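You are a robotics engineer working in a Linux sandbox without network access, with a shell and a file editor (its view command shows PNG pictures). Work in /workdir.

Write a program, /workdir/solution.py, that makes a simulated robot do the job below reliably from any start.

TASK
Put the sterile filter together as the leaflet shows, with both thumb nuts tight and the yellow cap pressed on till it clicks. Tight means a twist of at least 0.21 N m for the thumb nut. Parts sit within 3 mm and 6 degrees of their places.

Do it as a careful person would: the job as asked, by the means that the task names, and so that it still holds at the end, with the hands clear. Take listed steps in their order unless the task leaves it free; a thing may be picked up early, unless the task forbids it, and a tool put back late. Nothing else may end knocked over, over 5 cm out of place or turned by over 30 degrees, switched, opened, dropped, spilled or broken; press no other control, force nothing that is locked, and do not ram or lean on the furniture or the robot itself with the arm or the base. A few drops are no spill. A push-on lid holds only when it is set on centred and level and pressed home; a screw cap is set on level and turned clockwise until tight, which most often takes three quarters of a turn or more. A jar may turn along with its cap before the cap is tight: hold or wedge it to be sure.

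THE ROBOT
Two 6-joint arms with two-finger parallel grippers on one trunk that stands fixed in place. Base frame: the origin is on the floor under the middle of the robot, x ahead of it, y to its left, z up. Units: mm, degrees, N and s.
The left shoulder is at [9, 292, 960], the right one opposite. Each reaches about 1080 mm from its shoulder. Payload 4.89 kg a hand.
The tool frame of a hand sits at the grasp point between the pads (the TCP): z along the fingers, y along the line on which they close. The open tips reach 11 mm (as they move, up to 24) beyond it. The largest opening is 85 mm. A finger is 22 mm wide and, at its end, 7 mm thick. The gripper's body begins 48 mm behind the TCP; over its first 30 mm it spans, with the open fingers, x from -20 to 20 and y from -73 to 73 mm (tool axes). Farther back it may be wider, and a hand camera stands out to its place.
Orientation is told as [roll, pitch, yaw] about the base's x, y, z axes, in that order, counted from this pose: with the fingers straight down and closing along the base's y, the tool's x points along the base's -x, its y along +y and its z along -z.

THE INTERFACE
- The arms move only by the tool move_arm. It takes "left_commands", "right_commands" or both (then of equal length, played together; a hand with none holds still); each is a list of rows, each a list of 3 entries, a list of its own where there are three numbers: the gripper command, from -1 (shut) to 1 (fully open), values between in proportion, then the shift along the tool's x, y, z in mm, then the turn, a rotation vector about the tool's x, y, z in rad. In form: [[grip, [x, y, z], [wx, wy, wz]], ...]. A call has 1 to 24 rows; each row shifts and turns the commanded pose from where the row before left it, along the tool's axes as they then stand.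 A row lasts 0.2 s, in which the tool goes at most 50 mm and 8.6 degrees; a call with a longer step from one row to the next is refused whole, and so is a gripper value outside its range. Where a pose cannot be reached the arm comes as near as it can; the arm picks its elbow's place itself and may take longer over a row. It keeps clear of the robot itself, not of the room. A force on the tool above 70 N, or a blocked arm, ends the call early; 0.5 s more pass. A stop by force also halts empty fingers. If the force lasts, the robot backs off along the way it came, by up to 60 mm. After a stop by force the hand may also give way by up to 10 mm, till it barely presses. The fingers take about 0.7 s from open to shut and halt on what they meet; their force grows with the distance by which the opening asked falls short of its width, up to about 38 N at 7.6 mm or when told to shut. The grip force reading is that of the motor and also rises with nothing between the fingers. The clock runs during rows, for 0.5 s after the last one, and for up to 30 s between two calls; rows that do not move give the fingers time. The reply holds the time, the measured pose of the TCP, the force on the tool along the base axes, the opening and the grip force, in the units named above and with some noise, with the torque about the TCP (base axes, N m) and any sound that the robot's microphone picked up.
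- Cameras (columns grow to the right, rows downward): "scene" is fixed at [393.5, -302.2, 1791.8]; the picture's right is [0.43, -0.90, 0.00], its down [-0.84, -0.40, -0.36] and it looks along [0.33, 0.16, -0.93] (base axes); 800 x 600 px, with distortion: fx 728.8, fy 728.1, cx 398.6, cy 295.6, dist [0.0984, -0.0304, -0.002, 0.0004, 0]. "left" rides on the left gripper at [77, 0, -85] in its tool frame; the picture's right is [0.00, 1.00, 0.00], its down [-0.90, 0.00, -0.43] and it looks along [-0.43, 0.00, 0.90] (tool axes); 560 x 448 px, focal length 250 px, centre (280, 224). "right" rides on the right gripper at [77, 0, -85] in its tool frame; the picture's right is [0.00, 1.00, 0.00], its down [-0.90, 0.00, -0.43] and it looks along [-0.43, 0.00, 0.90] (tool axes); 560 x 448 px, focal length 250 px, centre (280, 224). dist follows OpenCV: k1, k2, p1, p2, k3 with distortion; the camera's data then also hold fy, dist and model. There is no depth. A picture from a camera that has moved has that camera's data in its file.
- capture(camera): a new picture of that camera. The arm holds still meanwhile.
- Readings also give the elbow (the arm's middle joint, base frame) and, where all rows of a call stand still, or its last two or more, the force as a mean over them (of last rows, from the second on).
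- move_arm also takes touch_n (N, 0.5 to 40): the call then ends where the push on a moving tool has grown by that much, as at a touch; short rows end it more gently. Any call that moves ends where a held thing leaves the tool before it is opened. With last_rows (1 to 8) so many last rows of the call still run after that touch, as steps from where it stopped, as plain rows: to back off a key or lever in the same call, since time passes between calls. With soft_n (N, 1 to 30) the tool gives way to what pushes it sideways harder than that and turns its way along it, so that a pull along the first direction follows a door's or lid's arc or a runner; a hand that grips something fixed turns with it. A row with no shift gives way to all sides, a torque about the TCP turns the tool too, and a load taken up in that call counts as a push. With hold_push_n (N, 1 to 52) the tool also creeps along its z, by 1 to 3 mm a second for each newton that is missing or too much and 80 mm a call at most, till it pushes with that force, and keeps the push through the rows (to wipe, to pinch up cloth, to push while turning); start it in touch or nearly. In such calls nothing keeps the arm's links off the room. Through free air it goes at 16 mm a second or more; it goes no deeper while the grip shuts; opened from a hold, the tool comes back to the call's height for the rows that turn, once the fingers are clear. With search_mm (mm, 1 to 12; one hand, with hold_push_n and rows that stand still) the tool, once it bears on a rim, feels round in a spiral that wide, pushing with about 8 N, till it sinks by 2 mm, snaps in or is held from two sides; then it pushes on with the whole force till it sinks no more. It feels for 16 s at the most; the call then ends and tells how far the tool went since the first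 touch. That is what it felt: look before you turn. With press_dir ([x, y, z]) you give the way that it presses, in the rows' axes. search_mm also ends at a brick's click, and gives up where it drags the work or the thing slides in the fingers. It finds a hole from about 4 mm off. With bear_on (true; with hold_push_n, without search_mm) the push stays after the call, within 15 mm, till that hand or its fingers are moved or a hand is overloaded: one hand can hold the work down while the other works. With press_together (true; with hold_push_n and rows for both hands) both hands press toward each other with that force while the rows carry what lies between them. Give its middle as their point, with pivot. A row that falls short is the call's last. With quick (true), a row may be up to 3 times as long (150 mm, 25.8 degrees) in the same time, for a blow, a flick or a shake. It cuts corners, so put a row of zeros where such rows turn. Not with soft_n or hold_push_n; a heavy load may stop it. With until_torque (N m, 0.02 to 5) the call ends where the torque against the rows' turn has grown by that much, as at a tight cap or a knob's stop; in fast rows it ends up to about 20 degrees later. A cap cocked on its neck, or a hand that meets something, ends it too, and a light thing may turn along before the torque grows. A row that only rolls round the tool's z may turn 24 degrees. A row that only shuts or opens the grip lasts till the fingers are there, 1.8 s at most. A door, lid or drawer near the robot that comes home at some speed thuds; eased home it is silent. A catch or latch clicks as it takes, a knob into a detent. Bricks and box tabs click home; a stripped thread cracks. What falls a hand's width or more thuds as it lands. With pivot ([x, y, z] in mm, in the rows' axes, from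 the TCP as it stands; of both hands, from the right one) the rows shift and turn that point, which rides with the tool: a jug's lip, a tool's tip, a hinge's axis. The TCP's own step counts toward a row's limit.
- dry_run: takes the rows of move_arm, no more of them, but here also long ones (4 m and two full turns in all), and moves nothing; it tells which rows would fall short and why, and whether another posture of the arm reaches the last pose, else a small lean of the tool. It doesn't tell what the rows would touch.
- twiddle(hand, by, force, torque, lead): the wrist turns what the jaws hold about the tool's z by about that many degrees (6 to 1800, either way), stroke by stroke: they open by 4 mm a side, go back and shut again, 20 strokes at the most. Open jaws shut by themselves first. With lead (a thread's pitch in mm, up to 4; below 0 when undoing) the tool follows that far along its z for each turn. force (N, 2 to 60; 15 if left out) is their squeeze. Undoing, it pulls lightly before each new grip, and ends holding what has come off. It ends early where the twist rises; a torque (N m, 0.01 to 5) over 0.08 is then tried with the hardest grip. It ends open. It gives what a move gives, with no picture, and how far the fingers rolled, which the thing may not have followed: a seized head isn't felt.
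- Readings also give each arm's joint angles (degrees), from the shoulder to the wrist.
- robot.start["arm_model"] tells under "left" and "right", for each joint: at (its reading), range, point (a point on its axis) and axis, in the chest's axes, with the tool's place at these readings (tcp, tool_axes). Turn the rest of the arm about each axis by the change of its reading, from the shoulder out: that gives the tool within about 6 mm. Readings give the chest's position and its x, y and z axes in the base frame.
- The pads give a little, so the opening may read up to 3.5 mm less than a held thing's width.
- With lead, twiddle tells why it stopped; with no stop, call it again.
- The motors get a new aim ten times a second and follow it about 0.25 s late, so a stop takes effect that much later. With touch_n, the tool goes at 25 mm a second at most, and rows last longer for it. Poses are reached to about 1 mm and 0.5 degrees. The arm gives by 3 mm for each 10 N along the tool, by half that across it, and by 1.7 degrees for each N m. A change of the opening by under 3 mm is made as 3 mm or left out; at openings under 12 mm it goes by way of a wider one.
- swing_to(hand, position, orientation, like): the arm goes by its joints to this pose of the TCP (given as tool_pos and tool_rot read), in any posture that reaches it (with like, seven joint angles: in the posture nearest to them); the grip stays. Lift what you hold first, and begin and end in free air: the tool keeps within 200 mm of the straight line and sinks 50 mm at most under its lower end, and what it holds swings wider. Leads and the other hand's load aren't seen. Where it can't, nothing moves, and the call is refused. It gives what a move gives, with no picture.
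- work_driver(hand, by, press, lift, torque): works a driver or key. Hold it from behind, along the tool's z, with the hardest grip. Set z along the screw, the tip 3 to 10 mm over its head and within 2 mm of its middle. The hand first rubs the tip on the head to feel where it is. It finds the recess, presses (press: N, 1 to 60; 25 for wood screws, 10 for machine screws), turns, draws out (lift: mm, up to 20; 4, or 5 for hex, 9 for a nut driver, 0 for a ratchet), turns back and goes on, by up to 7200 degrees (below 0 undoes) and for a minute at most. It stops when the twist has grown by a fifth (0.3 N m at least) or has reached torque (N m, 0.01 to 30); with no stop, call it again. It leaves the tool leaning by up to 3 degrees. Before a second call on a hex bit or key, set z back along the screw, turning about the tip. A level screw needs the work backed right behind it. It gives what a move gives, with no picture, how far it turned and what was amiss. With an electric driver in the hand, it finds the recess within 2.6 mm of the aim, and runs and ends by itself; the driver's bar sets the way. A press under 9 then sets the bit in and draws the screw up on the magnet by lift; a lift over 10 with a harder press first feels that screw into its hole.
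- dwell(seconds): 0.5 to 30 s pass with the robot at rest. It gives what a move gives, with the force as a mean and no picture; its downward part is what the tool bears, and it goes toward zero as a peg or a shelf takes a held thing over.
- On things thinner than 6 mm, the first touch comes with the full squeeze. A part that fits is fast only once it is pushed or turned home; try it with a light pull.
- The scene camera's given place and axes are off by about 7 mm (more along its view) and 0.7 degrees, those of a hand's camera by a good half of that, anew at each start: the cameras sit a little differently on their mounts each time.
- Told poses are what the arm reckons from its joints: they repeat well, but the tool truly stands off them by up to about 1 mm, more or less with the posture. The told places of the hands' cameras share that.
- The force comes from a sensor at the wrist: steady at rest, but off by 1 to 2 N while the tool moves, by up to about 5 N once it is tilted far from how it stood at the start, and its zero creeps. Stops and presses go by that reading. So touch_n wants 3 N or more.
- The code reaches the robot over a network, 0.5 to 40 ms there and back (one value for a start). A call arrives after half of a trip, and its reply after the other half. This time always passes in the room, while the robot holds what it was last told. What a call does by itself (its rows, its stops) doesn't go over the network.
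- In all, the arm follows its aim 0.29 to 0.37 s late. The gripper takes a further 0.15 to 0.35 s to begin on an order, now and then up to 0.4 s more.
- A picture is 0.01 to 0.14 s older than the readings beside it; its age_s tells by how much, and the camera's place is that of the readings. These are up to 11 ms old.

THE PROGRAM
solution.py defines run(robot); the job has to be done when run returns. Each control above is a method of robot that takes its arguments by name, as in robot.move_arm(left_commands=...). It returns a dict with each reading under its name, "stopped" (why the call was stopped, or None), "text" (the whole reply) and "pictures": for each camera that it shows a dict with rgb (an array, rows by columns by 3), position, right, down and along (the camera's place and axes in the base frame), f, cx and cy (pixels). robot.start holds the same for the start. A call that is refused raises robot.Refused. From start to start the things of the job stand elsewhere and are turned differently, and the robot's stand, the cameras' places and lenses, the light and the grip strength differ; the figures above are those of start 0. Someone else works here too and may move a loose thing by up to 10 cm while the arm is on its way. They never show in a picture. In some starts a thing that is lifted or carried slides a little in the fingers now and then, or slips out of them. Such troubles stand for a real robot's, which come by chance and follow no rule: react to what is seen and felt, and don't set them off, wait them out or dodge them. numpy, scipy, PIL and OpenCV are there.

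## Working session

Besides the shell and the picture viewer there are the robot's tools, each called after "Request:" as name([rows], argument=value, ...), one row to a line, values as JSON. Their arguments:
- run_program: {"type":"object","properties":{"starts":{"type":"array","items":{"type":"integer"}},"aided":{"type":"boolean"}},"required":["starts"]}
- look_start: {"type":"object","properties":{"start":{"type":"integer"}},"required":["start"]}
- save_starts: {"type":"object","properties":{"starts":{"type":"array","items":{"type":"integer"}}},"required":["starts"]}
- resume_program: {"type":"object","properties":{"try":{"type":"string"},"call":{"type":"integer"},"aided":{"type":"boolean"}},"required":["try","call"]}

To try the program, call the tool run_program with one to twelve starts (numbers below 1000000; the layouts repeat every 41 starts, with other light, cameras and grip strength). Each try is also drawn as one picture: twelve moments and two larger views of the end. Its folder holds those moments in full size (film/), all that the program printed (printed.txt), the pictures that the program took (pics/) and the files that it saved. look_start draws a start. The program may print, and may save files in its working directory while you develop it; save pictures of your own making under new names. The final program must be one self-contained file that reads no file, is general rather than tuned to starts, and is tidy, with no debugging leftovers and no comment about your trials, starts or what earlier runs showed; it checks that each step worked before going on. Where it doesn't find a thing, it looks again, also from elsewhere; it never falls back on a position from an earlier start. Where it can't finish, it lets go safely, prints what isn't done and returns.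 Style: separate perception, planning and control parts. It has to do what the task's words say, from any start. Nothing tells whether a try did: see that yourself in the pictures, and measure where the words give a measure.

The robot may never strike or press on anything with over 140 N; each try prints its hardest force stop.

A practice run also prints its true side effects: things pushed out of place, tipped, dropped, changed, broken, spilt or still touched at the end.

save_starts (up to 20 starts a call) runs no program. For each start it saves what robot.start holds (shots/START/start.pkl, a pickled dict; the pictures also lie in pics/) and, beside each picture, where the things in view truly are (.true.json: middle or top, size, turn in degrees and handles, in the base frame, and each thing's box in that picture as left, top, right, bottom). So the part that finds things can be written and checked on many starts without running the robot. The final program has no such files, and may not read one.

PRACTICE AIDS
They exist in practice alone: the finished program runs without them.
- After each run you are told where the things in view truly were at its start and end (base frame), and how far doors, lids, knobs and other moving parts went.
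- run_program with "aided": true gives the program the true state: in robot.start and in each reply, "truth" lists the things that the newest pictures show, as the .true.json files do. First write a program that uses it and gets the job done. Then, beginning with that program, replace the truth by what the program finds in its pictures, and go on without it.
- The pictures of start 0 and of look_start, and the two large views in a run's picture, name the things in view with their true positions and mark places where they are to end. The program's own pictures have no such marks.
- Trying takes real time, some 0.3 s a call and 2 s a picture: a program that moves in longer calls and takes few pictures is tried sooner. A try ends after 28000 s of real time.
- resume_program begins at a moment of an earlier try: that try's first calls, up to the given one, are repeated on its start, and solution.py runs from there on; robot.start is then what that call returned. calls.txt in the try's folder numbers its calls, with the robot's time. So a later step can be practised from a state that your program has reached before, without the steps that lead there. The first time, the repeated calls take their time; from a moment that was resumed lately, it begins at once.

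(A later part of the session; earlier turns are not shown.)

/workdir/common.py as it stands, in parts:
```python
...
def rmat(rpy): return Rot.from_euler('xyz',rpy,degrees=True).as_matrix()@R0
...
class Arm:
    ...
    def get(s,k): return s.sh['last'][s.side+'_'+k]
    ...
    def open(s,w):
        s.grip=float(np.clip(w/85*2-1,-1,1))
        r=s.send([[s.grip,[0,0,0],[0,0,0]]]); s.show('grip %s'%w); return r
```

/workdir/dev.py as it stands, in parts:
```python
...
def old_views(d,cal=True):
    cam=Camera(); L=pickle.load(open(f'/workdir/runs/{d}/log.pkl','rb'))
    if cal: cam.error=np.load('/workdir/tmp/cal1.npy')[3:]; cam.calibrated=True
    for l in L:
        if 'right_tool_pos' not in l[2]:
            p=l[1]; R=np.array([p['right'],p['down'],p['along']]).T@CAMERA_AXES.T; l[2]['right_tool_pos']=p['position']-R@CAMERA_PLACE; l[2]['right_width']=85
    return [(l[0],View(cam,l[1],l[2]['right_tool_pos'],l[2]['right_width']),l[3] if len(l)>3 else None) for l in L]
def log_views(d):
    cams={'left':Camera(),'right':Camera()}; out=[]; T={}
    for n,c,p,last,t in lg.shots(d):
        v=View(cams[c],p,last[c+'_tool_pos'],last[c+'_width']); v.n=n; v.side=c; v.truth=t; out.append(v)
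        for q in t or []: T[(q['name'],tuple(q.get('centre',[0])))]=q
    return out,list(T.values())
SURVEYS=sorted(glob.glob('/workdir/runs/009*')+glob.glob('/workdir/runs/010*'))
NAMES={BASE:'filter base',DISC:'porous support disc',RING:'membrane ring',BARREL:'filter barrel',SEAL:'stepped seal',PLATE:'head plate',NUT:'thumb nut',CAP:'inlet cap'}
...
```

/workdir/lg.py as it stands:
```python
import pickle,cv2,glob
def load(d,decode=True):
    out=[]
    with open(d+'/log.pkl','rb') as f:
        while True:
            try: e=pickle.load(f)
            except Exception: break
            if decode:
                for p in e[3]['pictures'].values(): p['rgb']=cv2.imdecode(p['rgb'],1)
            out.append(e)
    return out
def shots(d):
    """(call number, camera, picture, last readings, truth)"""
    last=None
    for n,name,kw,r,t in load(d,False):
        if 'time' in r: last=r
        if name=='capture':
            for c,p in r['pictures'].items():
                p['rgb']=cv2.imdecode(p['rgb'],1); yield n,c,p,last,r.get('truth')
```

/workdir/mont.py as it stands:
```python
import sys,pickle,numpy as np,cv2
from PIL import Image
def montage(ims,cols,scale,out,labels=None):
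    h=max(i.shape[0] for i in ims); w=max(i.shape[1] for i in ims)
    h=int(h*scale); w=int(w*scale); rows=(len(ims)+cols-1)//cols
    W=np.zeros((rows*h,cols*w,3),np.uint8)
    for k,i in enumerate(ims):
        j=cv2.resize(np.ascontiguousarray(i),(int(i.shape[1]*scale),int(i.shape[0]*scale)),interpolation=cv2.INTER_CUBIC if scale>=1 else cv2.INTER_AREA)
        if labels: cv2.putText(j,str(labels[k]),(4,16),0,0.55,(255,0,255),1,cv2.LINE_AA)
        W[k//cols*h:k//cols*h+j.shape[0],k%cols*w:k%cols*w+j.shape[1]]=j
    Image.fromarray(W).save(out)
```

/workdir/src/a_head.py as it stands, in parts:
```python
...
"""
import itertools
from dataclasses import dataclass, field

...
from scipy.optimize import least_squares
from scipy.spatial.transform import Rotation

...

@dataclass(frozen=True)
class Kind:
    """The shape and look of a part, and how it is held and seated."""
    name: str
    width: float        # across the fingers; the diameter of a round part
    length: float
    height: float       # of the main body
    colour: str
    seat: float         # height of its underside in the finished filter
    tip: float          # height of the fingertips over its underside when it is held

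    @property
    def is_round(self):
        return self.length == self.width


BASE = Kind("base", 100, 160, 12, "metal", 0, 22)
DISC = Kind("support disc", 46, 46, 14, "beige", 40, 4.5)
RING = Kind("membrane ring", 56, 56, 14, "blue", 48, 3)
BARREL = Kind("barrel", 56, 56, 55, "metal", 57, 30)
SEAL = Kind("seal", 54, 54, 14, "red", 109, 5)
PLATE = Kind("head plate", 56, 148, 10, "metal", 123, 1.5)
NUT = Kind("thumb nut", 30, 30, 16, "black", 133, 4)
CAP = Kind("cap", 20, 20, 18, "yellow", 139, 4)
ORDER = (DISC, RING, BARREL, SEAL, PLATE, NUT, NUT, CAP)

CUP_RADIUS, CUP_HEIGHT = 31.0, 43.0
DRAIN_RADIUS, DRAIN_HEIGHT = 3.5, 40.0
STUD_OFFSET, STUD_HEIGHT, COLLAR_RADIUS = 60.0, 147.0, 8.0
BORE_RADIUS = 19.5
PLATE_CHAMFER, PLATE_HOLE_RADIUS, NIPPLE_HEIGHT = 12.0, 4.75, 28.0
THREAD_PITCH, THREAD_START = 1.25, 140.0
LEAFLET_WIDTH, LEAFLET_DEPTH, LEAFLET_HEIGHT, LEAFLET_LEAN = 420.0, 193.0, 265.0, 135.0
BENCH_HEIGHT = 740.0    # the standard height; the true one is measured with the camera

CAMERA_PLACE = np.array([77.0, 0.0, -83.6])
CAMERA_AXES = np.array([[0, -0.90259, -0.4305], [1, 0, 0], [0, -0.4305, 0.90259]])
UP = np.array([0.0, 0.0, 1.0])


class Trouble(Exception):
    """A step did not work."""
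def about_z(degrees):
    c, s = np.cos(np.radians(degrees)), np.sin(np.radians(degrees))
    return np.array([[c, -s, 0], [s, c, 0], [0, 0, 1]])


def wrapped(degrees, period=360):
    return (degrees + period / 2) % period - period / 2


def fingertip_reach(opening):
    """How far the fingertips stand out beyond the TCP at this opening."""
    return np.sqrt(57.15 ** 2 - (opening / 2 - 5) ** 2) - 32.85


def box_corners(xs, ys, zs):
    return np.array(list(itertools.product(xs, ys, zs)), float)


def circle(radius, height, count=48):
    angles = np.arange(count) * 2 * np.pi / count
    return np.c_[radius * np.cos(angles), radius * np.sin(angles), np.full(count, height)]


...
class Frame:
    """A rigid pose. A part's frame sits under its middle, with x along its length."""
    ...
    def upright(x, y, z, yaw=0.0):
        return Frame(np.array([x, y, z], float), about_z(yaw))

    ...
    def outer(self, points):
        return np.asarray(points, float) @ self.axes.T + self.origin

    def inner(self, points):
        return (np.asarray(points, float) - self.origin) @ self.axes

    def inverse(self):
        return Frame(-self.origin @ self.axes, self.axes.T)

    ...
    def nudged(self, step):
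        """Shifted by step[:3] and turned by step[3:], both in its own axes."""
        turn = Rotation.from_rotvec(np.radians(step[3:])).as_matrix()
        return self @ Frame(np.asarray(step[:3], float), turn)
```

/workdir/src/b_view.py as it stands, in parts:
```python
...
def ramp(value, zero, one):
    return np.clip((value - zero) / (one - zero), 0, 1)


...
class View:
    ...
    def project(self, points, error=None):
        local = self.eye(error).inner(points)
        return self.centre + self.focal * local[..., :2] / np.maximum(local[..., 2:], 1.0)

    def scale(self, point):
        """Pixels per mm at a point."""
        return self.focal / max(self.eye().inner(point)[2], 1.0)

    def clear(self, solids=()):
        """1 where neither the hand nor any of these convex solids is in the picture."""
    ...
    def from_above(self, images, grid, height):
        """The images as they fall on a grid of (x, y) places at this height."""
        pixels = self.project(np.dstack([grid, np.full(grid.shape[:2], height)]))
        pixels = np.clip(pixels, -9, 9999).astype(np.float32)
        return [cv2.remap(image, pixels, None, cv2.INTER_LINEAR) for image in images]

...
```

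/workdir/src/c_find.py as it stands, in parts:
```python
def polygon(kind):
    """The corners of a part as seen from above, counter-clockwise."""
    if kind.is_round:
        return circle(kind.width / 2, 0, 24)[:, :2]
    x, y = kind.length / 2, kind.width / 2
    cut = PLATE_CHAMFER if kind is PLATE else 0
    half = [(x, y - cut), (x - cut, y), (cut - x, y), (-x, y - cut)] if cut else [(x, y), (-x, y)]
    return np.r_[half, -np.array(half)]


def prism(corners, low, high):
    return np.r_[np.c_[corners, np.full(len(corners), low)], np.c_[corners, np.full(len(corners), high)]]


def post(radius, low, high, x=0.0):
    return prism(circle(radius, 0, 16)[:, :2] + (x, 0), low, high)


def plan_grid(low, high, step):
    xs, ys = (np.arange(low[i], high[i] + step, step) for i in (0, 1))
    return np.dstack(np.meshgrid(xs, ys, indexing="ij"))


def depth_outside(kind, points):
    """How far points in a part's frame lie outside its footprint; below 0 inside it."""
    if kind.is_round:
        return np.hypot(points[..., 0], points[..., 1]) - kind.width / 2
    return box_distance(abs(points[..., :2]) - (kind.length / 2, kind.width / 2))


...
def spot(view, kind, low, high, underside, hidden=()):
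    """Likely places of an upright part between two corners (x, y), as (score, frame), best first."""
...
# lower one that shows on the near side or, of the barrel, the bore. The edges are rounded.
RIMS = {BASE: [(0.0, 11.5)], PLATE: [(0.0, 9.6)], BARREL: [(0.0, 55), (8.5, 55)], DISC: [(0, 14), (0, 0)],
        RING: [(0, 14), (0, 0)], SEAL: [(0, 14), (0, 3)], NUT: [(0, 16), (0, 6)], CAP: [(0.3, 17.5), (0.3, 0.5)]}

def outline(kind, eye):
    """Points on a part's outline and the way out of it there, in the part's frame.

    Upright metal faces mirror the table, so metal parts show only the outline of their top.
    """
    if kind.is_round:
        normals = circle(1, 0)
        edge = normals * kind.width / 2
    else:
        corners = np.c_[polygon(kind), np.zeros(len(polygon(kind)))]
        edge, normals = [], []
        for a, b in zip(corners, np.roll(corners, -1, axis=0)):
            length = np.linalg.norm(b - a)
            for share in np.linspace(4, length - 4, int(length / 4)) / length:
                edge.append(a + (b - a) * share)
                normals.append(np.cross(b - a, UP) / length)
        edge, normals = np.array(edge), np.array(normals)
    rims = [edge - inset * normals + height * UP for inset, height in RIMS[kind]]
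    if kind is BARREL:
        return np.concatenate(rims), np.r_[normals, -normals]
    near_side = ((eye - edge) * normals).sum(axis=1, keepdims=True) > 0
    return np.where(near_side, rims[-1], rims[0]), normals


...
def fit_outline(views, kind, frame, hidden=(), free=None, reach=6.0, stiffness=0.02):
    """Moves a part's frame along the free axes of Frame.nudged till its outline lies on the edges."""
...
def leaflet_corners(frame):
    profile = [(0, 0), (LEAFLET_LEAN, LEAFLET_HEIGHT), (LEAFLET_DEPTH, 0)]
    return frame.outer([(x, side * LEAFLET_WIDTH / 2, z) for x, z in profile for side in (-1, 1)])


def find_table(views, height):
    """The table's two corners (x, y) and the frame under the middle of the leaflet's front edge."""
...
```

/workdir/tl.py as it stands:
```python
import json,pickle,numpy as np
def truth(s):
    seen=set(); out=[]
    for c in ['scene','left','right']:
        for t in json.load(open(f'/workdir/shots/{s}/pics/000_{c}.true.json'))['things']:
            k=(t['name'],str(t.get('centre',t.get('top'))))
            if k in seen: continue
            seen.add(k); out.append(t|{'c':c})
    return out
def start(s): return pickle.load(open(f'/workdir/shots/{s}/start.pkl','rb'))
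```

```bash
cd /workdir && python3 - <<'E'
s=open('src/c_find.py').read()
a=s.index("RIMS = {"); b=s.index("def outline")
s=s[:a]+'''RIMS = {BASE: [(0, 14)], PLATE: [(-0.4, 9.4)], BARREL: [(-0.2, 54.3), (9.1, 53.8)],
        DISC: [(0.2, 13.7), (0.7, 0.9)], RING: [(0.2, 14), (1, 0.6)], SEAL: [(0.5, 13), (1.4, 2.8)],
        NUT: [(0, 14.5), (0, 6.4)], CAP: [(0.7, 16.3), (0.5, 0.5)]}


'''+s[b:]
s+='''

def find_drain(view, base, hidden):
    """The pixel of the dark drain hole in the middle of the base's cup, or None."""
    expected = base.outer([0, 0, DRAIN_HEIGHT])
    grid = plan_grid(expected[:2] - 12, expected[:2] + 12, 0.25)
    grey, seen = view.from_above([view.rgb.mean(axis=2, dtype=np.float32), view.clear(hidden)], grid, expected[2])
    if seen.min() < 0.99:
        return None
    centre = grid.reshape(-1, 2)[(cv2.GaussianBlur(grey, (0, 0), 7) - cv2.GaussianBlur(grey, (0, 0), 18)).argmin()]
    for _ in range(3):
        radius = np.linalg.norm(grid - centre, axis=2)
        floor, hole = np.median(grey[abs(radius - DRAIN_RADIUS - 3) < 1]), np.median(grey[radius < 1.5])
        if hole > 0.8 * floor:
            return None
        darkness = ramp((floor - grey) / (floor - hole), 0.3, 0.75) * (radius < DRAIN_RADIUS + 2.5)
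        centre = np.tensordot(darkness, grid) / darkness.sum()
    return view.project([*centre, expected[2]])


def calibrate(camera, sightings, points_known):
    """Sets the camera's mounting error from (view, point, pixel) sightings.

    Returns how far the points truly lie from where they were thought, and each miss in pixels.
    """
    spread = np.repeat([4.0, 0.4, 0.01 if points_known else 20.0], 3)
    noise = 0.6 if points_known else 0.2

    def residuals(values):
        misses = [view.project(point + values[6:], values[:6]) - pixel for view, point, pixel in sightings]
        return np.r_[np.ravel(misses) / noise, values / spread]

    solution = least_squares(residuals, np.zeros(9), x_scale=spread)
    solution = least_squares(residuals, solution.x, x_scale=spread, loss="cauchy", f_scale=2.5)
    camera.error, camera.calibrated = solution.x[:6], True
    return solution.x[6:], np.linalg.norm(solution.fun[:-9].reshape(-1, 2), axis=1) * noise
'''
open('src/c_find.py','w').write(s)
s=open('src/a_head.py').read()
s=s.replace('Kind("base", 100, 160, 12, "metal", 0, 22)','Kind("base", 100, 160, 14, "metal", 0, 24)').replace("BORE_RADIUS = 19.5\n","")
s=s.replace('NUT = Kind("thumb nut", 30, 30, 16, "black", 133, 4)','NUT = Kind("thumb nut", 30, 30, 16, "black", 133, 4)')
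s=s.replace("import itertools\n","import heapq\nimport itertools\n").replace("from scipy.spatial.transform","from scipy.spatial import ConvexHull\nfrom scipy.spatial.transform")
open('src/a_head.py','w').write(s)
E
cat > src/d_world.py <<'E'


@dataclass(eq=False)
class Part:
    kind: Kind
    frame: Frame = None     # None while it is in a hand or its place is unknown
    offset: float = 0.0     # of its seat along the base
    fitted: bool = False

    def features(self):
        """The convex solids that stand out above the main body, in the part's frame."""
        if self.kind is PLATE:
            return [post(11, 10, NIPPLE_HEIGHT)]
        if self.kind is BASE:
            nozzle = box_corners((-5, 5), (-54, 54), (22, 34))
            studs = [post(COLLAR_RADIUS, 14, STUD_HEIGHT, x) for x in (-STUD_OFFSET, STUD_OFFSET)]
            return studs + [post(CUP_RADIUS, 14, CUP_HEIGHT), nozzle]
        return []

    def shape(self):
        return [prism(polygon(self.kind), 0, self.kind.height)] + self.features()


class World:
    """What is known of the table and the things on it."""

    def __init__(self):
        self.height = BENCH_HEIGHT
        self.low = self.high = self.leaflet = None
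        self.base = Part(BASE)
        self.parts = [Part(kind) for kind in ORDER]
        self.plate = self.parts[ORDER.index(PLATE)]
        for nut, side in zip((part for part in self.parts if part.kind is NUT), (-1, 1)):
            nut.offset = side * STUD_OFFSET

    def placed(self):
        return [part for part in [self.base] + self.parts if part.frame is not None]

    def solids(self, *without):
        """The things on the table as convex solids."""
        solids = [part.frame.outer(solid) for part in self.placed() if part not in without for solid in part.shape()]
        return solids + ([] if self.leaflet is None else [leaflet_corners(self.leaflet)])

    def seat(self, part):
        return self.base.frame @ Frame.upright(part.offset, 0, part.kind.seat)

    def map_table(self, views):
        self.low, self.high, self.leaflet = find_table(views, self.height)

    def measure(self, part, views, frame, reach=6.0):
        """The fit of a part that stands on the table near this frame."""
        hidden = self.solids(part) + [frame.outer(solid) for solid in part.features()]
        return fit_outline(views, part.kind, frame, hidden, reach=reach)

    def sight(self, part, views, near=None, within=140.0):
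        """The frame of a part that stands on the table in any of these views, or None."""
        low, high = self.low - 2, self.high + 2
        if near is not None:
            low, high = np.maximum(low, near.origin[:2] - within), np.minimum(high, near.origin[:2] + within)
        leaflet = self.solids(*self.placed())
        others = [other for other in self.placed() if other is not part and not other.fitted]
        best = (0.0, None)
        for view in views if (low < high).all() else []:
            for score, frame in spot(view, part.kind, low, high, self.height, leaflet)[:4]:
                taken = any(depth_outside(other.kind, other.frame.inner(frame.origin)) < 5 for other in others)
                if taken or score < LEAST_SCORE.get(part.kind, 0.6):
                    continue
                fit = self.measure(part, [view], frame)
                merit = score + fit.support * fit.visible + 0.3 * min(view.scale(frame.origin), 1.0)
                if near is not None:
                    merit -= np.linalg.norm(frame.origin[:2] - near.origin[:2]) / 300
                if fit.support > 0.55 and fit.visible > 0.4 and merit > best[0]:
                    best = (merit, fit.frame)
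        return best[1]

    def track(self, view):
        """Follows the loose parts that this view shows well; those that are gone become unknown."""
        for part in [part for part in self.parts if part.frame is not None and not part.fitted]:
            if view.scale(part.frame.origin) > 0.7:
                fit = self.measure(part, [view], part.frame)
                if fit.visible > 0.85 and fit.support < 0.25:
                    part.frame = self.sight(part, [view], part.frame)


LEAST_SCORE = {BASE: 0.6, PLATE: 0.72, RING: 0.45}
E
cat > src/e_plan.py <<'E'


# ======================================================================================
# Planning. An aim is a pose of the TCP: (x, y, z, yaw, pitch).
# ======================================================================================

SHOULDER = np.array([60.0, -420.0, 960.0])      # the right one; the left arm is its mirror image
UPPER_ARM, FOREARM, WRIST_OFFSET, WRIST_LINK, TOOL_LENGTH = 425.0, 392.0, 134.0, 100.0, 242.0
LONGEST_STRETCH, WRIST_RANGE = 804.0, 166.0
MIRROR = {"right": np.array([1, 1, 1]), "left": np.array([1, -1, 1])}
PARKED = {"right": np.array([500.0, -330, 1030, 0, 0]), "left": np.array([450.0, 330, 1070, 0, 0])}
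TRAVEL_MARGIN, WORK_MARGIN = 14.0, 2.5
STAND_OFF = 58.0


def tool_axes(aims):
    return Rotation.from_euler("ZY", np.asarray(aims)[..., 3:], degrees=True).as_matrix() * (-1, 1, -1)


def tool_frame(aim):
    return Frame(np.array(aim[:3], float), tool_axes(aim))


def shifted(aim, shift):
    return aim + np.r_[shift, 0, 0]


def backed_off(aim, distance=STAND_OFF):
    return shifted(aim, -distance * tool_axes(aim)[:, 2])


def toward_shoulder(side, aim):
    way = (SHOULDER * MIRROR[side] - aim[:3]) * (1, 1, 0)
    return way / np.linalg.norm(way)


def effort(a, b):
    """About how far any point of the hand travels between two aims."""
    return np.linalg.norm((b - a) * (1, 1, 1, 1.5, 3))


def arm_balls(side, aims):
    """Balls (x, y, z, radius) that cover the arm at each aim, and whether the arm reaches it."""
    axes = tool_axes(aims) * MIRROR[side][:, None]
    fingers = axes[:, :, 2]
    wrist = aims[:, :3] * MIRROR[side] - TOOL_LENGTH * fingers - SHOULDER
    spread = np.maximum(np.hypot(wrist[:, 0], wrist[:, 1]), WRIST_OFFSET)
    heading = np.arctan2(wrist[:, 1], wrist[:, 0]) - np.arcsin(WRIST_OFFSET / spread)
    ahead = np.c_[np.cos(heading), np.sin(heading), 0 * heading]
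    across = np.cross(UP, ahead)
    link = np.cross(fingers, across)
    link /= np.linalg.norm(link, axis=1, keepdims=True)
    end = wrist - WRIST_LINK * link - WRIST_OFFSET * across
    stretch = np.linalg.norm(end, axis=1, keepdims=True)
    along = (stretch ** 2 + UPPER_ARM ** 2 - FOREARM ** 2) / (2 * stretch)
    rise = np.sqrt(np.maximum(UPPER_ARM ** 2 - along ** 2, 0))
    elbow = (along * end + rise * np.cross(end, across)) / stretch
    balls = [(elbow + 138 * across, 72), (elbow, 68), (end - 15 * across, 47), (end + 65 * across, 47),
             (wrist - 115 * link, 47), (wrist - 55 * link, 47)]
    balls += [(elbow + (end - elbow) * share + 7 * across, 50) for share in np.arange(1, 8) / 8]
    balls = np.stack([np.c_[(centre + SHOULDER) * MIRROR[side], np.full(len(aims), radius)]
                      for centre, radius in balls], axis=1)
    roll_ok = -(axes[:, :, 0] * link).sum(axis=1) > np.cos(np.radians(WRIST_RANGE))
    return balls, (stretch[:, 0] < LONGEST_STRETCH) & (stretch[:, 0] > 300) & roll_ok


def hand_balls(opening):
    """Balls (x, y, z, radius) that cover the hand, in the tool frame."""
    tip, half = fingertip_reach(opening), opening / 2
    finger = [(x, half + 3.5, tip - 4, 4) for x in (-7.5, 0, 7.5)]
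    finger += [(x, half + 7, tip - back, 7) for x in (-5, 5) for back in (13, 23, 33)]
    finger += [(x, half + 17, tip - 53, 15) for x in (-5, 5)]
    finger += [(0, half * 0.5 + 31, -62, 21), (0, 42, -82, 22), (0, 14, -72, 23)]
    body = [(81, 0, -100, 25), (52, 0, -108, 16), (-38, 0, -102, 23), (0, 0, -118, 39), (0, 0, -155, 42)]
    body += [(0, 0, z, 46) for z in (-195, -235, -265)]
    return np.r_[finger, np.array(finger) * (1, -1, 1, 1), body]


def part_balls(kind, frame):
    """Points round a part's body, as balls without radius."""
    corners = polygon(kind)
    edges = zip(corners, np.roll(corners, -1, axis=0))
    rim = np.concatenate([np.linspace(a, b, int(np.linalg.norm(b - a) / 12) + 1, endpoint=False) for a, b in edges])
    points = frame.outer(prism(rim, 0, kind.height))
    return np.c_[points, np.zeros(len(points))]


class Space:
    """The free space between the things on the table, the two walls and the neighbouring bench."""

    def __init__(self, world, *without):
        self.floor = world.height
        (front, right), (back, left) = world.low, world.high
        room = [box_corners((-900, 2000), (right - 900, right - 20), (0, 2500)),
                box_corners((back + 20, back + 900), (-1500, 1500), (0, 2500)),
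                box_corners((-900, front), (right - 900, right), (0, 2500)),
                box_corners((front - 400, back), (left + 50, left + 900), (0, self.floor + 145)),
                leaflet_corners(Frame.upright(front + 12, left + 120 + LEAFLET_WIDTH / 2, self.floor + 5))]
        faces = []
        for corners in room + world.solids(*without):
            normals = np.r_[ConvexHull(corners).equations[:, :3], np.eye(3), -np.eye(3)]
            normals = np.unique(normals.round(4) + 0.0, axis=0)
            faces.append(np.c_[normals, -(corners @ normals.T).max(axis=0)])
        self.faces = faces

    def gap(self, balls):
        """The distance from each ball to the nearest solid."""
        points = np.c_[balls[..., :3].reshape(-1, 3), np.ones(balls[..., 0].size)].T
        nearest = np.min([(faces @ points).max(axis=0) for faces in self.faces], axis=0)
        return nearest.reshape(balls.shape[:-1]) - balls[..., 3]

    def clearance(self, side, aims, body):
        """The room left round the arm and the body's balls at each aim; -inf where it is out of reach."""
        aims = np.atleast_2d(aims)
        arm, possible = arm_balls(side, aims)
        centres = body[:, :3] @ tool_axes(aims).transpose(0, 2, 1) + aims[:, None, :3]
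        hand = np.dstack([centres, np.tile(body[:, 3], (len(aims), 1))])
        possible &= (hand[..., 2] - hand[..., 3]).min(axis=1) > self.floor - 0.5
        room = np.full(len(aims), -np.inf)
        if possible.any():
            room[possible] = self.gap(np.concatenate([arm, hand], axis=1)[possible]).min(axis=1)
        return room

    def within_reach(self, side, aim, body, margin):
        """The aim, drawn toward the robot as far as is needed to leave this margin; or None."""
        ways = (toward_shoulder(side, aim), np.array([0, 1, 0]) * MIRROR[side])
        shifts = sorted(itertools.product(range(0, 200, 10), range(0, 120, 20)), key=sum)
        aims = np.array([shifted(aim, np.dot(shift, ways)) for shift in shifts])
        good = np.flatnonzero(self.clearance(side, aims, body) > margin)
        return aims[good[0]] if len(good) else None

    def route(self, side, start, goal, body):
        """The aims of a short free way to the goal, by a lazy search over raised and drawn-back aims."""
        ends = np.clip(self.clearance(side, [start, goal], body) - 1, -30, TRAVEL_MARGIN)

        def is_free(a, b):
            aims = np.linspace(a, b, int(effort(a, b) / 10) + 2)
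            away = [np.linalg.norm(aims[:, :3] - end[:3], axis=1) for end in (start, goal)]
            needed = np.minimum(*(end + 0.12 * np.maximum(far - 25, 0) for end, far in zip(ends, away)))
            enough = self.clearance(side, aims, body) >= np.minimum(needed, TRAVEL_MARGIN)
            return (enough | [effort(aim, start) < 12 for aim in aims]).all()

        stops = []
        for end, other in ((start, goal), (goal, start)):
            middle = np.r_[(end[:2] + other[:2]) / 2, end[2:]]
            heights = {max(end[2], self.floor + height) for height in (0, 140, 215, 260, 330)}
            for place, z, back, blend in itertools.product((end, middle), heights, (0, 70, 170), (0, 1)):
                turn = end[3:] + blend * (other[3:] - end[3:])
                stops.append(shifted(np.r_[place[:2], z, turn], back * toward_shoulder(side, place)))
        stops = np.unique(np.round(stops, 3), axis=0)
        nodes = [start, goal, *stops[self.clearance(side, stops, body) > ends.min()]]
        queue, reached = [(0.0, 0.0, (0,))], set()
        while queue:
            _, cost, path = heapq.heappop(queue)
            last = path[-1]
            if last in reached or (last and not is_free(nodes[path[-2]], nodes[last])):
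                continue
            if last == 1:
                return [nodes[i] for i in path[1:]]
            reached.add(last)
            for i in set(range(len(nodes))) - reached:
                onward = cost + effort(nodes[last], nodes[i]) + 60
                heapq.heappush(queue, (onward + 1.3 * effort(nodes[i], goal), onward, path + (i,)))
        raise Trouble(f"the {side} hand finds no free way")


def grip_width(kind):
    return 2 * CUP_RADIUS if kind is BASE else kind.width


def grasp_aim(kind, frame, yaw, pitch):
    """The aim at which the pads, with this yaw and pitch, lie on a part's middle."""
    lean = np.radians(abs(pitch))
    tip = kind.tip if pitch == 0 or kind.tip > 10 else 2
    pad_point = frame.origin + UP * (tip + 11 * np.sin(lean) + 6 * np.cos(lean))
    return backed_off(np.r_[pad_point, yaw, pitch], fingertip_reach(grip_width(kind)) - 6)


def yaws_for(kind, frame):
    """The tool yaws that suit a part at this frame."""
    if kind is PLATE:
        return wrapped(frame.yaw, 180) + np.array([-180, 0, 180])
    return np.arange(-200, 201, 10.0)


@dataclass
class Grasp:
    side: str
    aim: np.ndarray
    opening: float
    merit: float


def plan_grasp(space, side, kind, frame, pitches=(0,), usual_yaw=0.0):
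    """The roomiest way for a hand to come down on a part at this frame, or None."""
    aims = np.array([grasp_aim(kind, frame, yaw, pitch) for yaw in yaws_for(kind, frame) for pitch in pitches])
    retreat = np.pad(tool_axes(aims)[:, :, 2], ((0, 0), (0, 2)))
    for play in (18, 9):
        opening = grip_width(kind) + play
        room = np.min([space.clearance(side, aims - back * retreat, hand_balls(opening))
                       for back in np.linspace(0, STAND_OFF, 4)], axis=0)
        merit = (np.minimum(room, 18) - 0.25 * abs(aims[:, 4]) - 0.02 * abs(aims[:, 3] - usual_yaw)
                 - 100 * (room < WORK_MARGIN))
        if room[merit.argmax()] >= WORK_MARGIN:
            return Grasp(side, aims[merit.argmax()], opening, merit.max())
    return None


def plan_fetch(space, kind, frame):
    """The best grasp by either hand, leaning as need be, or None."""
    grasps = [plan_grasp(space, side, kind, frame, range(-48, 49, 6)) for side in MIRROR]
    return max(filter(None, grasps), key=lambda grasp: grasp.merit + 3 * (grasp.side == "right"), default=None)


def plan_set_down(world, part, side, pitch, source, keep_off=0.0):
    """A free place, within the right hand's upright reach, for a held part, and the grasp there."""
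    space, kind, base = Space(world, part), part.kind, world.base.frame
    places = plan_grid(world.low + 45, world.high - 45, 20).reshape(-1, 2)
    detour = np.linalg.norm(places - source[:2], axis=1) + 0.7 * np.linalg.norm(places - base.origin[:2], axis=1)
    for room in (35, 20, 8):
        for place, yaw in itertools.product(places[np.argsort(detour)], (0,) if kind.is_round else (0, 90, 45, 135)):
            frame = Frame.upright(*place, world.height, yaw)
            rim = part_balls(kind, frame)
            on_table = (rim[:, :2] > world.low + 12).all() and (rim[:, :2] < world.high - 12).all()
            if not on_table or space.gap(rim).min() < room or depth_outside(BASE, base.inner(rim[:, :3])).min() < keep_off:
                continue
            nearby = [frame] + [Frame(frame.origin + shift, frame.axes) for shift in ((20, 15, 0), (0, -15, 0))]
            if all(plan_grasp(space, "right", kind, near) for near in nearby[::-1]):
                grasp = plan_grasp(space, side, kind, frame, (pitch,), source[3])
                if grasp:
                    return frame, grasp
    raise Trouble(f"there is no free place for the {kind.name}")


def studs_in_reach(base):
    """Whether the right hand can stand upright over both studs."""
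    aims = [np.r_[base.outer([x, 0, STUD_HEIGHT + 50]), 0, 0] for x in (-STUD_OFFSET, STUD_OFFSET)]
    return arm_balls("right", np.array(aims))[1].all()


def plan_base_shift(world):
    """The least shift that brings the studs within reach, and the parts that lie in its way."""
    base = world.base.frame
    loose = [part for part in world.placed() if part is not world.base and not part.fitted]
    fixtures = Space(world, *world.placed())
    options = []
    for bearing in range(-60, 61, 10):
        way = about_z(bearing) @ toward_shoulder("right", base.origin)
        distance = next((d for d in range(0, 300, 3) if studs_in_reach(Frame(base.origin + d * way, base.axes))), None)
        if distance is None:
            continue
        sweep = [Frame(base.origin + d * way, base.axes) for d in np.linspace(4, distance + 6, 8)]
        rims = np.concatenate([part_balls(BASE, frame) for frame in sweep])
        if fixtures.gap(rims).min() > 3 and (rims[:, :2] > world.low).all():
            blockers = [part for part in loose if depth_outside(part.kind, part.frame.inner(rims[:, :3])).min() < 22]
            options.append((distance + 12 * len(blockers), (distance + 6) * way, blockers))
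    if not options:
        raise Trouble("the base cannot be brought within reach")
    return min(options, key=lambda option: option[0])[1:]


def plan_overlook(space, side, target, height, body, now):
    """An aim near the present one that puts the camera about straight over the target."""
    aims, costs = [], []
    for yaw, pitch, aside in itertools.product(range(-180, 181, 15), (0, -12, -24), (0, 25, 50)):
        aim = np.r_[target[:2], height, yaw, pitch]
        aim[:2] += (tool_axes(aim) @ ((aside, 0, 0) - CAMERA_PLACE))[:2]
        aims.append(aim)
        costs.append(effort(now, aim) + 2 * aside)
    good = space.clearance(side, np.array(aims), body) > TRAVEL_MARGIN
    if not good.any():
        raise Trouble("there is no room to look at the filter")
    return aims[np.where(good, costs, np.inf).argmin()]


def lookouts(world, side):
    """Aims from which a hand's camera overlooks the table, the most telling ones first."""
    (front, right), left, z = world.low, world.high[1], world.height + 305
    if side == "left":
        return np.array([(front + 130, left - 110, z, 0, -8), (front + 230, left - 90, z, 0, -20)])
    return np.array([(front + 140, right + 245, z, 0, -8), (front + 140, right + 430, z, 0, -8),
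                     (front + 250, right + 230, z, -25, -20), (front + 170, right + 530, z - 60, 70, -10),
                     (front + 200, right + 300, z - 60, -90, 0), (front + 60, right + 400, z - 60, 0, 0)])


def calibration_aims(base):
    """Aims that show the base from many sides and in many parts of the picture."""
    around = [(-10, 0, 275, -135, 0), (0, -70, 205, -90, 0), (-20, 60, 205, -70, -20), (-50, 100, 205, 0, -12),
              (55, 0, 205, 0, 0), (-50, -100, 205, 0, -12), (-20, -60, 205, 70, -20), (0, 70, 205, 90, 0),
              (-10, 0, 275, 135, 0)]
    return [shifted(np.array(aim, float), base.origin) for aim in around]
E
cat > tmp/t6.py <<'E'
exec(open('/workdir/dev.py').read())
import tl,time
# table edges and leaflets of saved layouts from the survey logs
def world_of(d):
    V,T=log_views(d); w=World(); lo,hi,L=find_table(V,740)
    w.low=np.array([round((lo[0]+8-10)/50)*50+10,round((lo[1]+5-20)/50)*50+20.]); w.high=w.low+(480,800)
    lf=[q for q in T if q['name']=='filter leaflet'][0]; w.leaflet=Frame.upright(*lf['centre'][:2],740,lf['yaw']+90).nudged([-96,0,0,0,0,0]); used=[]
    for p in [w.base]+w.parts:
        q=[q for q in T if q['name']==NAMES[p.kind] and q not in used][0]; used.append(q); p.frame=Frame.upright(*q['centre'][:2],740,q['yaw'])
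    return w
W={}
for d in SURVEYS:
    w=world_of(d); W[d[-7:]]=(w.low,w.leaflet.origin,w.leaflet.yaw,[(p.frame.origin,p.frame.yaw) for p in [w.base]+w.parts]); t0=time.time(); o=''
    if not studs_in_reach(w.base.frame): s,b=plan_base_shift(w); o+=f'SHIFT {s[:2].round()} {[p.kind.name for p in b]} '
    for p in w.parts:
        sp=Space(w,p); g=plan_grasp(sp,'right',p.kind,p.frame)
        if g: o+=f'{g.merit:.0f} '; Space(w).route('right',PARKED['right'],backed_off(g.aim),hand_balls(g.opening)); continue
        g=plan_fetch(sp,p.kind,p.frame)
        if not g: o+=f'[NONE {p.kind.name} {p.frame.origin[:2]-w.low}] '; continue
        r=Space(w).route(g.side,PARKED[g.side],backed_off(g.aim),hand_balls(g.opening))
        f,g2=plan_set_down(w,p,g.side,g.aim[4],g.aim); body=np.r_[hand_balls(p.kind.width),part_balls(p.kind,tool_frame(g.aim).inverse()@p.frame)]
        r2=sp.route(g.side,backed_off(g.aim),backed_off(g2.aim),body)
        o+=f'[{g.side[0]} {g.aim[3]:.0f},{g.aim[4]:.0f} m{g.merit:.0f} {len(r)}{len(r2)} d{np.linalg.norm(f.origin-p.frame.origin):.0f}] '
    print(d[-7:],o,round(time.time()-t0,1))
pickle.dump(W,open('tmp/worlds.pkl','wb'))
E
python3 tmp/t6.py
```

```text
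_start1 18 [r 0,-12 m15 11 d123] [l 40,-12 m14 11 d145] 18 16 [r 60,18 m10 33 d317] [r -60,-18 m12 12 d302] 18  2.9
start10 [NONE support disc [372. 631.]] 17 18 18 6 [r -90,-12 m13 11 d70] [r -60,-18 m12 11 d72] [r -70,-24 m11 11 d159]  1.2
start13 17 [r 20,-18 m13 11 d105] 18 [r -40,-12 m14 11 d32] 1 18 [r -50,-6 m16 11 d16] 18  1.1
start15 [r 0,-6 m16 11 d44] 18 [r 10,-24 m12 11 d161] 18 17 18 18 [r -30,-12 m14 11 d81]  1.1
_start3 18 18 [r 30,-6 m16 21 d52] 18 16 [NONE thumb nut [361. 125.]] [r -50,-12 m14 11 d51] 18  0.9Traceback (most recent call last):
  File "/workdir/tmp/t6.py", line 20, in <module>
    r=Space(w).route(g.side,PARKED[g.side],backed_off(g.aim),hand_balls(g.opening))
  File "/workdir/src/e_plan.py", line 164, in route
    raise Trouble(f"the {side} hand finds no free way")
Trouble: the right hand finds no free way
```

```bash
cd /workdir && python3 - <<'E'
s=open('tmp/t6.py').read()
a=s.index("W={}")
open('tmp/mkw.py','w').write(s[:a]+'''W={}
for d in SURVEYS:
    w=world_of(d); W[int(d.split('start')[1])]=(w.low,w.leaflet.origin,w.leaflet.yaw,[(p.frame.origin,p.frame.yaw) for p in [w.base]+w.parts])
pickle.dump(W,open('tmp/worlds.pkl','wb'))
''')
E
python3 tmp/mkw.py
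cat >> dev.py <<'E'
def world_n(n):
    lo,lp,ly,ps=pickle.load(open('/workdir/tmp/worlds.pkl','rb'))[n]; w=World(); w.low=lo; w.high=lo+(480,800); w.leaflet=Frame.upright(*lp,ly)
    for p,(o,y) in zip([w.base]+w.parts,ps): p.frame=Frame.upright(*o,y)
    return w
def why(sp,side,aim,body):
    arm,ok=arm_balls(side,aim[None]); B=np.r_[arm[0],np.c_[tool_frame(aim).outer(body[:,:3]),body[:,3]]]
    G=np.array([(f@np.c_[B[:,:3],np.ones(len(B))].T).max(0)-B[:,3] for f in sp.faces]); o=np.argsort(G.min(1))[:3]
    return ok[0],[(int(i),int(G[i].argmin()),round(float(G[i].min()),1),B[G[i].argmin()].round().tolist()) for i in o]
E
cat > tmp/t7.py <<'E'
exec(open('/workdir/dev.py').read())
for n,i in ((10,0),(3,5),(6,4)):
    w=world_n(n); p=w.parts[i]; sp=Space(w,p); print(n,p.kind.name,p.frame.origin,p.frame.yaw,w.low,w.leaflet.origin)
    for side in MIRROR:
        aims=np.array([grasp_aim(p.kind,p.frame,y,q) for y in yaws_for(p.kind,p.frame) for q in range(-60,61,6)]); body=hand_balls(p.kind.width+9)
        c=sp.clearance(side,aims,body)
        if c.max()>-1e9:
            a=aims[c.argmax()]; print(side,a,c.max(),why(sp,side,a,body),why(sp,side,backed_off(a),body),sep='\n   ')
E
python3 tmp/t7.py
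```

```text
10 support disc [1032.   51.  740.] -134.0 [ 660. -580.] [ 941.13 -241.98  740.  ]
left
   [1021.7    51.    765.26    0.    -42.  ]
   -9.103259560233823
   (np.True_, [(3, 10, -9.1, [688.0, 232.0, 926.0, 50.0]), (18, 38, 18.9, [980.0, 6.0, 811.0, 21.0]), (11, 4, 27.8, [776.0, 75.0, 870.0, 47.0])])
   (np.True_, [(3, 2, 7.5, [791.0, 216.0, 923.0, 47.0]), (18, 37, 24.0, [957.0, 6.0, 830.0, 15.0]), (11, 41, 48.8, [856.0, 51.0, 828.0, 25.0])])
3 thumb nut [ 971. -455.  740.] -59.00000000000001 [ 610. -580.] [ 901. -188.  740.]
right
   [ 969.19 -451.86  767.19  -60.    -12.  ]
   -7.239557022782549
   (np.True_, [(18, 45, -7.2, [953.0, -424.0, 919.0, 42.0]), (0, 2, 10.9, [825.0, -542.0, 991.0, 47.0]), (2, 10, 29.1, [689.0, -501.0, 1034.0, 50.0])])
   (np.True_, [(18, 25, -14.3, [991.0, -406.0, 904.0, 22.0]), (0, 2, 20.0, [821.0, -533.0, 1048.0, 47.0]), (2, 10, 37.1, [681.0, -493.0, 1081.0, 50.0])])
6 head plate [ 667. -515.  740.] 164.0 [ 610. -630.] [ 893. -210.  740.]
right
   [ 657.38 -512.24  763.2   -16.    -48.  ]
   11.672038406360798
   (np.True_, [(2, 2, 11.7, [362.0, -571.0, 851.0, 47.0]), (0, 2, 31.7, [362.0, -571.0, 851.0, 47.0]), (14, 22, 62.0, [649.0, -458.0, 791.0, 15.0])])
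   (np.True_, [(2, 1, 24.6, [312.0, -537.0, 1282.0, 68.0]), (0, 1, 44.6, [312.0, -537.0, 1282.0, 68.0]), (14, 16, 86.3, [633.0, -464.0, 803.0, 7.0])])
```

```bash
cd /workdir && python3 - <<'E'
s=open('src/e_plan.py').read()
s=s.replace("(stretch[:, 0] > 300)","(stretch[:, 0] > 250)")
s=s.replace("""                box_corners((front - 400, back), (left + 50, left + 900), (0, self.floor + 145)),
""","""                box_corners((front - 400, back), (left + 80, left + 900), (0, self.floor + 70)),
                box_corners((front - 400, back), (left + 200, left + 900), (0, self.floor + 150)),
""")
s=s.replace("""        faces = []
        for corners in room + world.solids(*without):
            normals = np.r_[ConvexHull(corners).equations[:, :3], np.eye(3), -np.eye(3)]
            normals = np.unique(normals.round(4) + 0.0, axis=0)
            faces.append(np.c_[normals, -(corners @ normals.T).max(axis=0)])
        self.faces = faces
""","""        self.faces = [bounding_planes(corners) for corners in room + world.solids(*without)]
""")
s=s.replace("""class Space:
""",'''def bounding_planes(corners):
    """The planes that touch a convex solid on its faces and along its sharp edges."""
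    hull = ConvexHull(corners)
    faces = hull.equations[:, :3]
    edges = (faces[:, None] + faces[hull.neighbors]).reshape(-1, 3)
    lengths = np.linalg.norm(edges, axis=1, keepdims=True)
    normals = np.unique(np.r_[faces, (edges / lengths)[lengths[:, 0] < 1.9]].round(4) + 0.0, axis=0)
    return np.c_[normals, -(corners @ normals.T).max(axis=0)]


class Space:
''')
a=s.index("def grip_width"); b=s.index("def plan_set_down")
s=s[:a]+'''@dataclass(frozen=True)
class Hold:
    """Where the fingers take a part."""
    width: float
    tip: float          # height of the fingertips over the part's underside
    any_yaw: bool = True


# The first hold is the one for fitting the part; a second one serves only to fetch it.
HOLDS = {BASE: [Hold(2 * CUP_RADIUS, 24)], DISC: [Hold(46, 4.5)], RING: [Hold(56, 3)], BARREL: [Hold(56, 28)],
         SEAL: [Hold(54, 5)], PLATE: [Hold(56, 1.5, any_yaw=False), Hold(9, 17.5)], NUT: [Hold(30, 4)],
         CAP: [Hold(20, 4)]}


@dataclass
class Grasp:
    side: str
    hold: Hold
    aim: np.ndarray
    opening: float
    merit: float


def grasp_aim(hold, frame, yaw, pitch):
    """The aim at which the pads, with this yaw and pitch, lie on a part's middle."""
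    lean = np.radians(abs(pitch))
    tip = hold.tip if pitch == 0 or hold.tip > 10 else 2
    pad_point = frame.origin + UP * (tip + 11 * np.sin(lean) + 6 * np.cos(lean))
    return backed_off(np.r_[pad_point, yaw, pitch], fingertip_reach(hold.width) - 6)


def yaws_for(hold, frame):
    return np.arange(-200, 201, 10.0) if hold.any_yaw else wrapped(frame.yaw, 180) + np.array([-180, 0, 180])


def plan_grasp(space, side, hold, frame, pitches=(0,), usual_yaw=0.0):
    """The roomiest way for a hand to come down on a part at this frame, or None."""
    aims = np.array([grasp_aim(hold, frame, yaw, pitch) for yaw in yaws_for(hold, frame) for pitch in pitches])
    retreat = np.pad(tool_axes(aims)[:, :, 2], ((0, 0), (0, 2)))
    for opening in (hold.width + 18, hold.width + 9):
        room = np.min([space.clearance(side, aims - back * retreat, hand_balls(opening))
                       for back in np.linspace(0, STAND_OFF, 4)], axis=0)
        merit = (np.minimum(room, 18) - 0.25 * abs(aims[:, 4]) - 0.02 * abs(aims[:, 3] - usual_yaw)
                 - 100 * (room < WORK_MARGIN))
        if room[merit.argmax()] >= WORK_MARGIN:
            return Grasp(side, hold, aims[merit.argmax()], opening, merit.max())
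    return None


def plan_fetch(space, kind, frame):
    """The best grasp by either hand, leaning as need be, or None."""
    grasps = [plan_grasp(space, side, hold, frame, range(-48, 49, 6)) for side in MIRROR for hold in HOLDS[kind]]
    return max(filter(None, grasps), default=None,
               key=lambda grasp: grasp.merit + 3 * (grasp.side == "right") + 6 * (grasp.hold is HOLDS[kind][0]))


'''+s[b:]
s=s.replace("def plan_set_down(world, part, side, pitch, source, keep_off=0.0):","def plan_set_down(world, part, taken, keep_off=0.0):")
s=s.replace("places - source[:2]","places - taken.aim[:2]").replace('plan_grasp(space, "right", kind, near)','plan_grasp(space, "right", HOLDS[kind][0], near)').replace("plan_grasp(space, side, kind, frame, (pitch,), source[3])","plan_grasp(space, taken.side, taken.hold, frame, (taken.aim[4],), taken.aim[3])")
open('src/e_plan.py','w').write(s)
s=open('src/a_head.py').read()
import re
s=s.replace("    tip: float          # height of the fingertips over its underside when it is held\n","").replace("and how it is held and seated","and where it is seated")
s=re.sub(r'(Kind\(".*", \d+), [\d.]+\)',r'\1)',s)
open('src/a_head.py','w').write(s)
s=open('src/c_find.py').read()
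s=s.replace("circle(kind.width / 2, 0, 24)","circle(kind.width / 2, 0, 16)").replace("circle(radius, 0, 16)","circle(radius, 0, 12)")
open('src/c_find.py','w').write(s)
E
grep -n "= Kind" src/a_head.py
cat > tmp/t6.py <<'E'
exec(open('/workdir/dev.py').read())
import time
def tryit(w,p):
    sp=Space(w,p); g=plan_grasp(sp,'right',HOLDS[p.kind][0],p.frame)
    if g: Space(w).route('right',PARKED['right'],backed_off(g.aim),hand_balls(g.opening)); return f'{g.merit:.0f} '
    g=plan_fetch(sp,p.kind,p.frame)
    if not g: return f'[NONE {p.kind.name} {p.frame.origin[:2]-w.low}] '
    r=Space(w).route(g.side,PARKED[g.side],backed_off(g.aim),hand_balls(g.opening))
    f,g2=plan_set_down(w,p,g); body=np.r_[hand_balls(g.hold.width),part_balls(p.kind,tool_frame(g.aim).inverse()@p.frame)]
    r2=sp.route(g.side,backed_off(g.aim),backed_off(g2.aim),body)
    return f'[{g.side[0]}{g.hold.width} {g.aim[3]:.0f},{g.aim[4]:.0f} m{g.merit:.0f} {len(r)}{len(r2)} d{np.linalg.norm(f.origin-p.frame.origin):.0f}] '
if __name__=='__main__':
  for n in pickle.load(open('tmp/worlds.pkl','rb')):
    w=world_n(n); t0=time.time(); o=''
    if not studs_in_reach(w.base.frame): s,b=plan_base_shift(w); o+=f'SHIFT {s[:2].round()} {[p.kind.name for p in b]} '
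    for p in w.parts:
        try: o+=tryit(w,p)
        except Trouble as e: o+=f'[{e}] '
    print(n,o,round(time.time()-t0,1))
E
python3 tmp/t6.py
```

```text
38:BASE = Kind("base", 100, 160, 14, "metal", 0)
39:DISC = Kind("support disc", 46, 46, 14, "beige", 40)
40:RING = Kind("membrane ring", 56, 56, 14, "blue", 48)
41:BARREL = Kind("barrel", 56, 56, 55, "metal", 57)
42:SEAL = Kind("seal", 54, 54, 14, "red", 109)
43:PLATE = Kind("head plate", 56, 148, 10, "metal", 123)
44:NUT = Kind("thumb nut", 30, 30, 16, "black", 133)
45:CAP = Kind("cap", 20, 20, 18, "yellow", 139)
1 18 [r56 0,-12 m15 11 d123] [l56 30,-6 m16 11 d145] 18 16 [r30 60,18 m10 13 d317] [r30 -60,-18 m12 12 d302] 18  3.3
10 [l46 -10,-36 m9 12 d437] 17 18 18 6 [r30 40,12 m14 21 d70] [r30 -60,-18 m12 11 d72] [r20 -70,-24 m11 11 d159]  2.4
13 17 [r56 20,-18 m13 11 d105] 18 [r54 -40,-12 m14 11 d32] 1 18 [the right hand finds no free way] 18  1.2
15 [r46 0,-6 m16 11 d44] 18 [r56 10,-24 m12 11 d161] 18 17 18 18 [r20 -30,-12 m14 11 d81]  1.0
3 18 18 [r56 20,-6 m16 22 d52] 18 16 [NONE thumb nut [361. 125.]] [r30 -50,-12 m14 11 d51] 18  0.9
6 18 18 [r56 0,-24 m12 11 d122] 18 [r9 -60,-18 m12 12 d474] 18 18 9  1.9
41 18 18 [r56 0,-6 m16 11 d45] [NONE seal [384. 139.]] 16 [r30 30,12 m14 11 d73] 18 [r20 -30,-12 m14 21 d39]  1.4
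43 18 18 18 18 [r56 60,12 m14 11 d32] 17 18 18  0.4
48 18 [r56 0,-6 m16 11 d79] [l56 -10,-24 m7 22 d472] 18 16 [r30 20,12 m15 21 d45] [r30 70,30 m9 11 d187] 18  2.0
55 [r46 0,-12 m15 11 d94] 18 18 17 17 18 [r30 0,-30 m-4 21 d158] [r20 -50,-6 m16 11 d36]  1.2
58 [r46 0,-6 m16 11 d143] 18 18 18 17 4 18 [r20 -60,-18 m12 11 d126]  1.3
60 17 18 18 18 16 17 [r30 50,36 m8 11 d164] 18  0.9
61 18 17 18 [r54 -40,-12 m14 11 d54] 16 [r30 -80,-30 m9 11 d138] 18 18  1.0
63 SHIFT [-54.  -7.] ['head plate'] [r46 20,-18 m13 11 d103] 18 18 18 6 [r30 40,24 m11 11 d101] [r30 -70,-24 m11 11 d110] 18  1.4
64 18 [r56 0,-6 m16 11 d49] 18 18 16 18 [r30 110,12 m13 11 d257] 9  1.5
66 SHIFT [-37. -31.] ['head plate'] [l46 0,0 m18 11 d98] 18 [l56 -20,-12 m15 11 d187] 18 8 [r30 50,30 m10 11 d113] 18 18  1.6
67 18 [r56 20,-12 m15 11 d107] [l56 10,-30 m5 11 d194] [r54 -60,-18 m12 11 d89] 5 16 18 17  1.4
69 18 18 18 18 16 [r30 50,18 m12 11 d218] 14 [r20 -50,-6 m16 11 d29]  1.0
```

```bash
cd /workdir && cat > tmp/t8.py <<'E'
exec(open('/workdir/dev.py').read())
import common
w=world_n(41); sp=Space(w,*w.parts)
ta=tool_axes
for pos,rot in (([855.2,-449.0,824.1],[-2.0,3.9,28.4]),([876.5,-447.6,818.7],[-2.6,2.9,24.3]),([882.7,-448.5,818.9],[-2.8,3.0,24.7]),([695.8,-427.7,768.4],[-.1,-.3,-60]),([796.7,-432.4,769.9],[-0.2,0,-60.2]),([944.1,-436.2,811.4],[0.2,11.9,89.9]),([944.1,-437.1,766.3],[-.3,11.8,89.8])):
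    tool_axes=lambda a: common.rmat(rot)[None] if np.ndim(a)==2 else common.rmat(rot)
    print(pos,why(sp,'right',np.r_[pos,0,0],hand_balls(70)))
tool_axes=ta
ims=[(255*(v.rgb/255.)**.7).astype(np.uint8) for n,v,_ in old_views('007_start0') if n in('stepped seal far','stepped seal above','filter barrel above')]
V,T=log_views('runs/010_start41'); ims.append(V[2].rgb)
montage(ims,2,1.3,'tmp/m.png')
E
python3 tmp/t8.py
```

```text
[855.2, -449.0, 824.1] (np.True_, [(0, 2, -8.9, [740.0, -562.0, 1068.0, 47.0]), (2, 9, 22.7, [567.0, -507.0, 1146.0, 50.0]), (11, 43, 42.9, [893.0, -425.0, 923.0, 23.0])])
[876.5, -447.6, 818.7] (np.True_, [(0, 2, -8.4, [758.0, -561.0, 1062.0, 47.0]), (2, 9, 22.7, [583.0, -507.0, 1133.0, 50.0]), (11, 22, 28.6, [861.0, -396.0, 853.0, 15.0])])
[882.7, -448.5, 818.9] (np.True_, [(0, 2, -8.5, [765.0, -561.0, 1062.0, 47.0]), (2, 9, 22.5, [588.0, -507.0, 1130.0, 50.0]), (11, 22, 25.5, [866.0, -397.0, 853.0, 15.0])])
[695.8, -427.7, 768.4] (np.True_, [(2, 2, -16.7, [565.0, -550.0, 1010.0, 47.0]), (0, 2, 3.3, [565.0, -550.0, 1010.0, 47.0]), (8, 41, 101.0, [655.0, -357.0, 868.0, 25.0])])
[796.7, -432.4, 769.9] (np.True_, [(0, 2, -5.3, [670.0, -558.0, 1012.0, 47.0]), (2, 10, 16.5, [559.0, -514.0, 1101.0, 50.0]), (11, 23, 31.5, [839.0, -402.0, 807.0, 15.0])])
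[944.1, -436.2, 811.4] (np.True_, [(11, 43, -15.0, [945.0, -378.0, 903.0, 23.0]), (0, 2, 30.0, [829.0, -523.0, 1046.0, 47.0]), (1, 38, 46.2, [993.0, -424.0, 872.0, 21.0])])
[944.1, -437.1, 766.3] (np.True_, [(11, 46, -18.8, [943.0, -397.0, 957.0, 46.0]), (0, 2, 28.9, [827.0, -524.0, 1000.0, 47.0]), (2, 1, 46.2, [455.0, -466.0, 1111.0, 68.0])])
```

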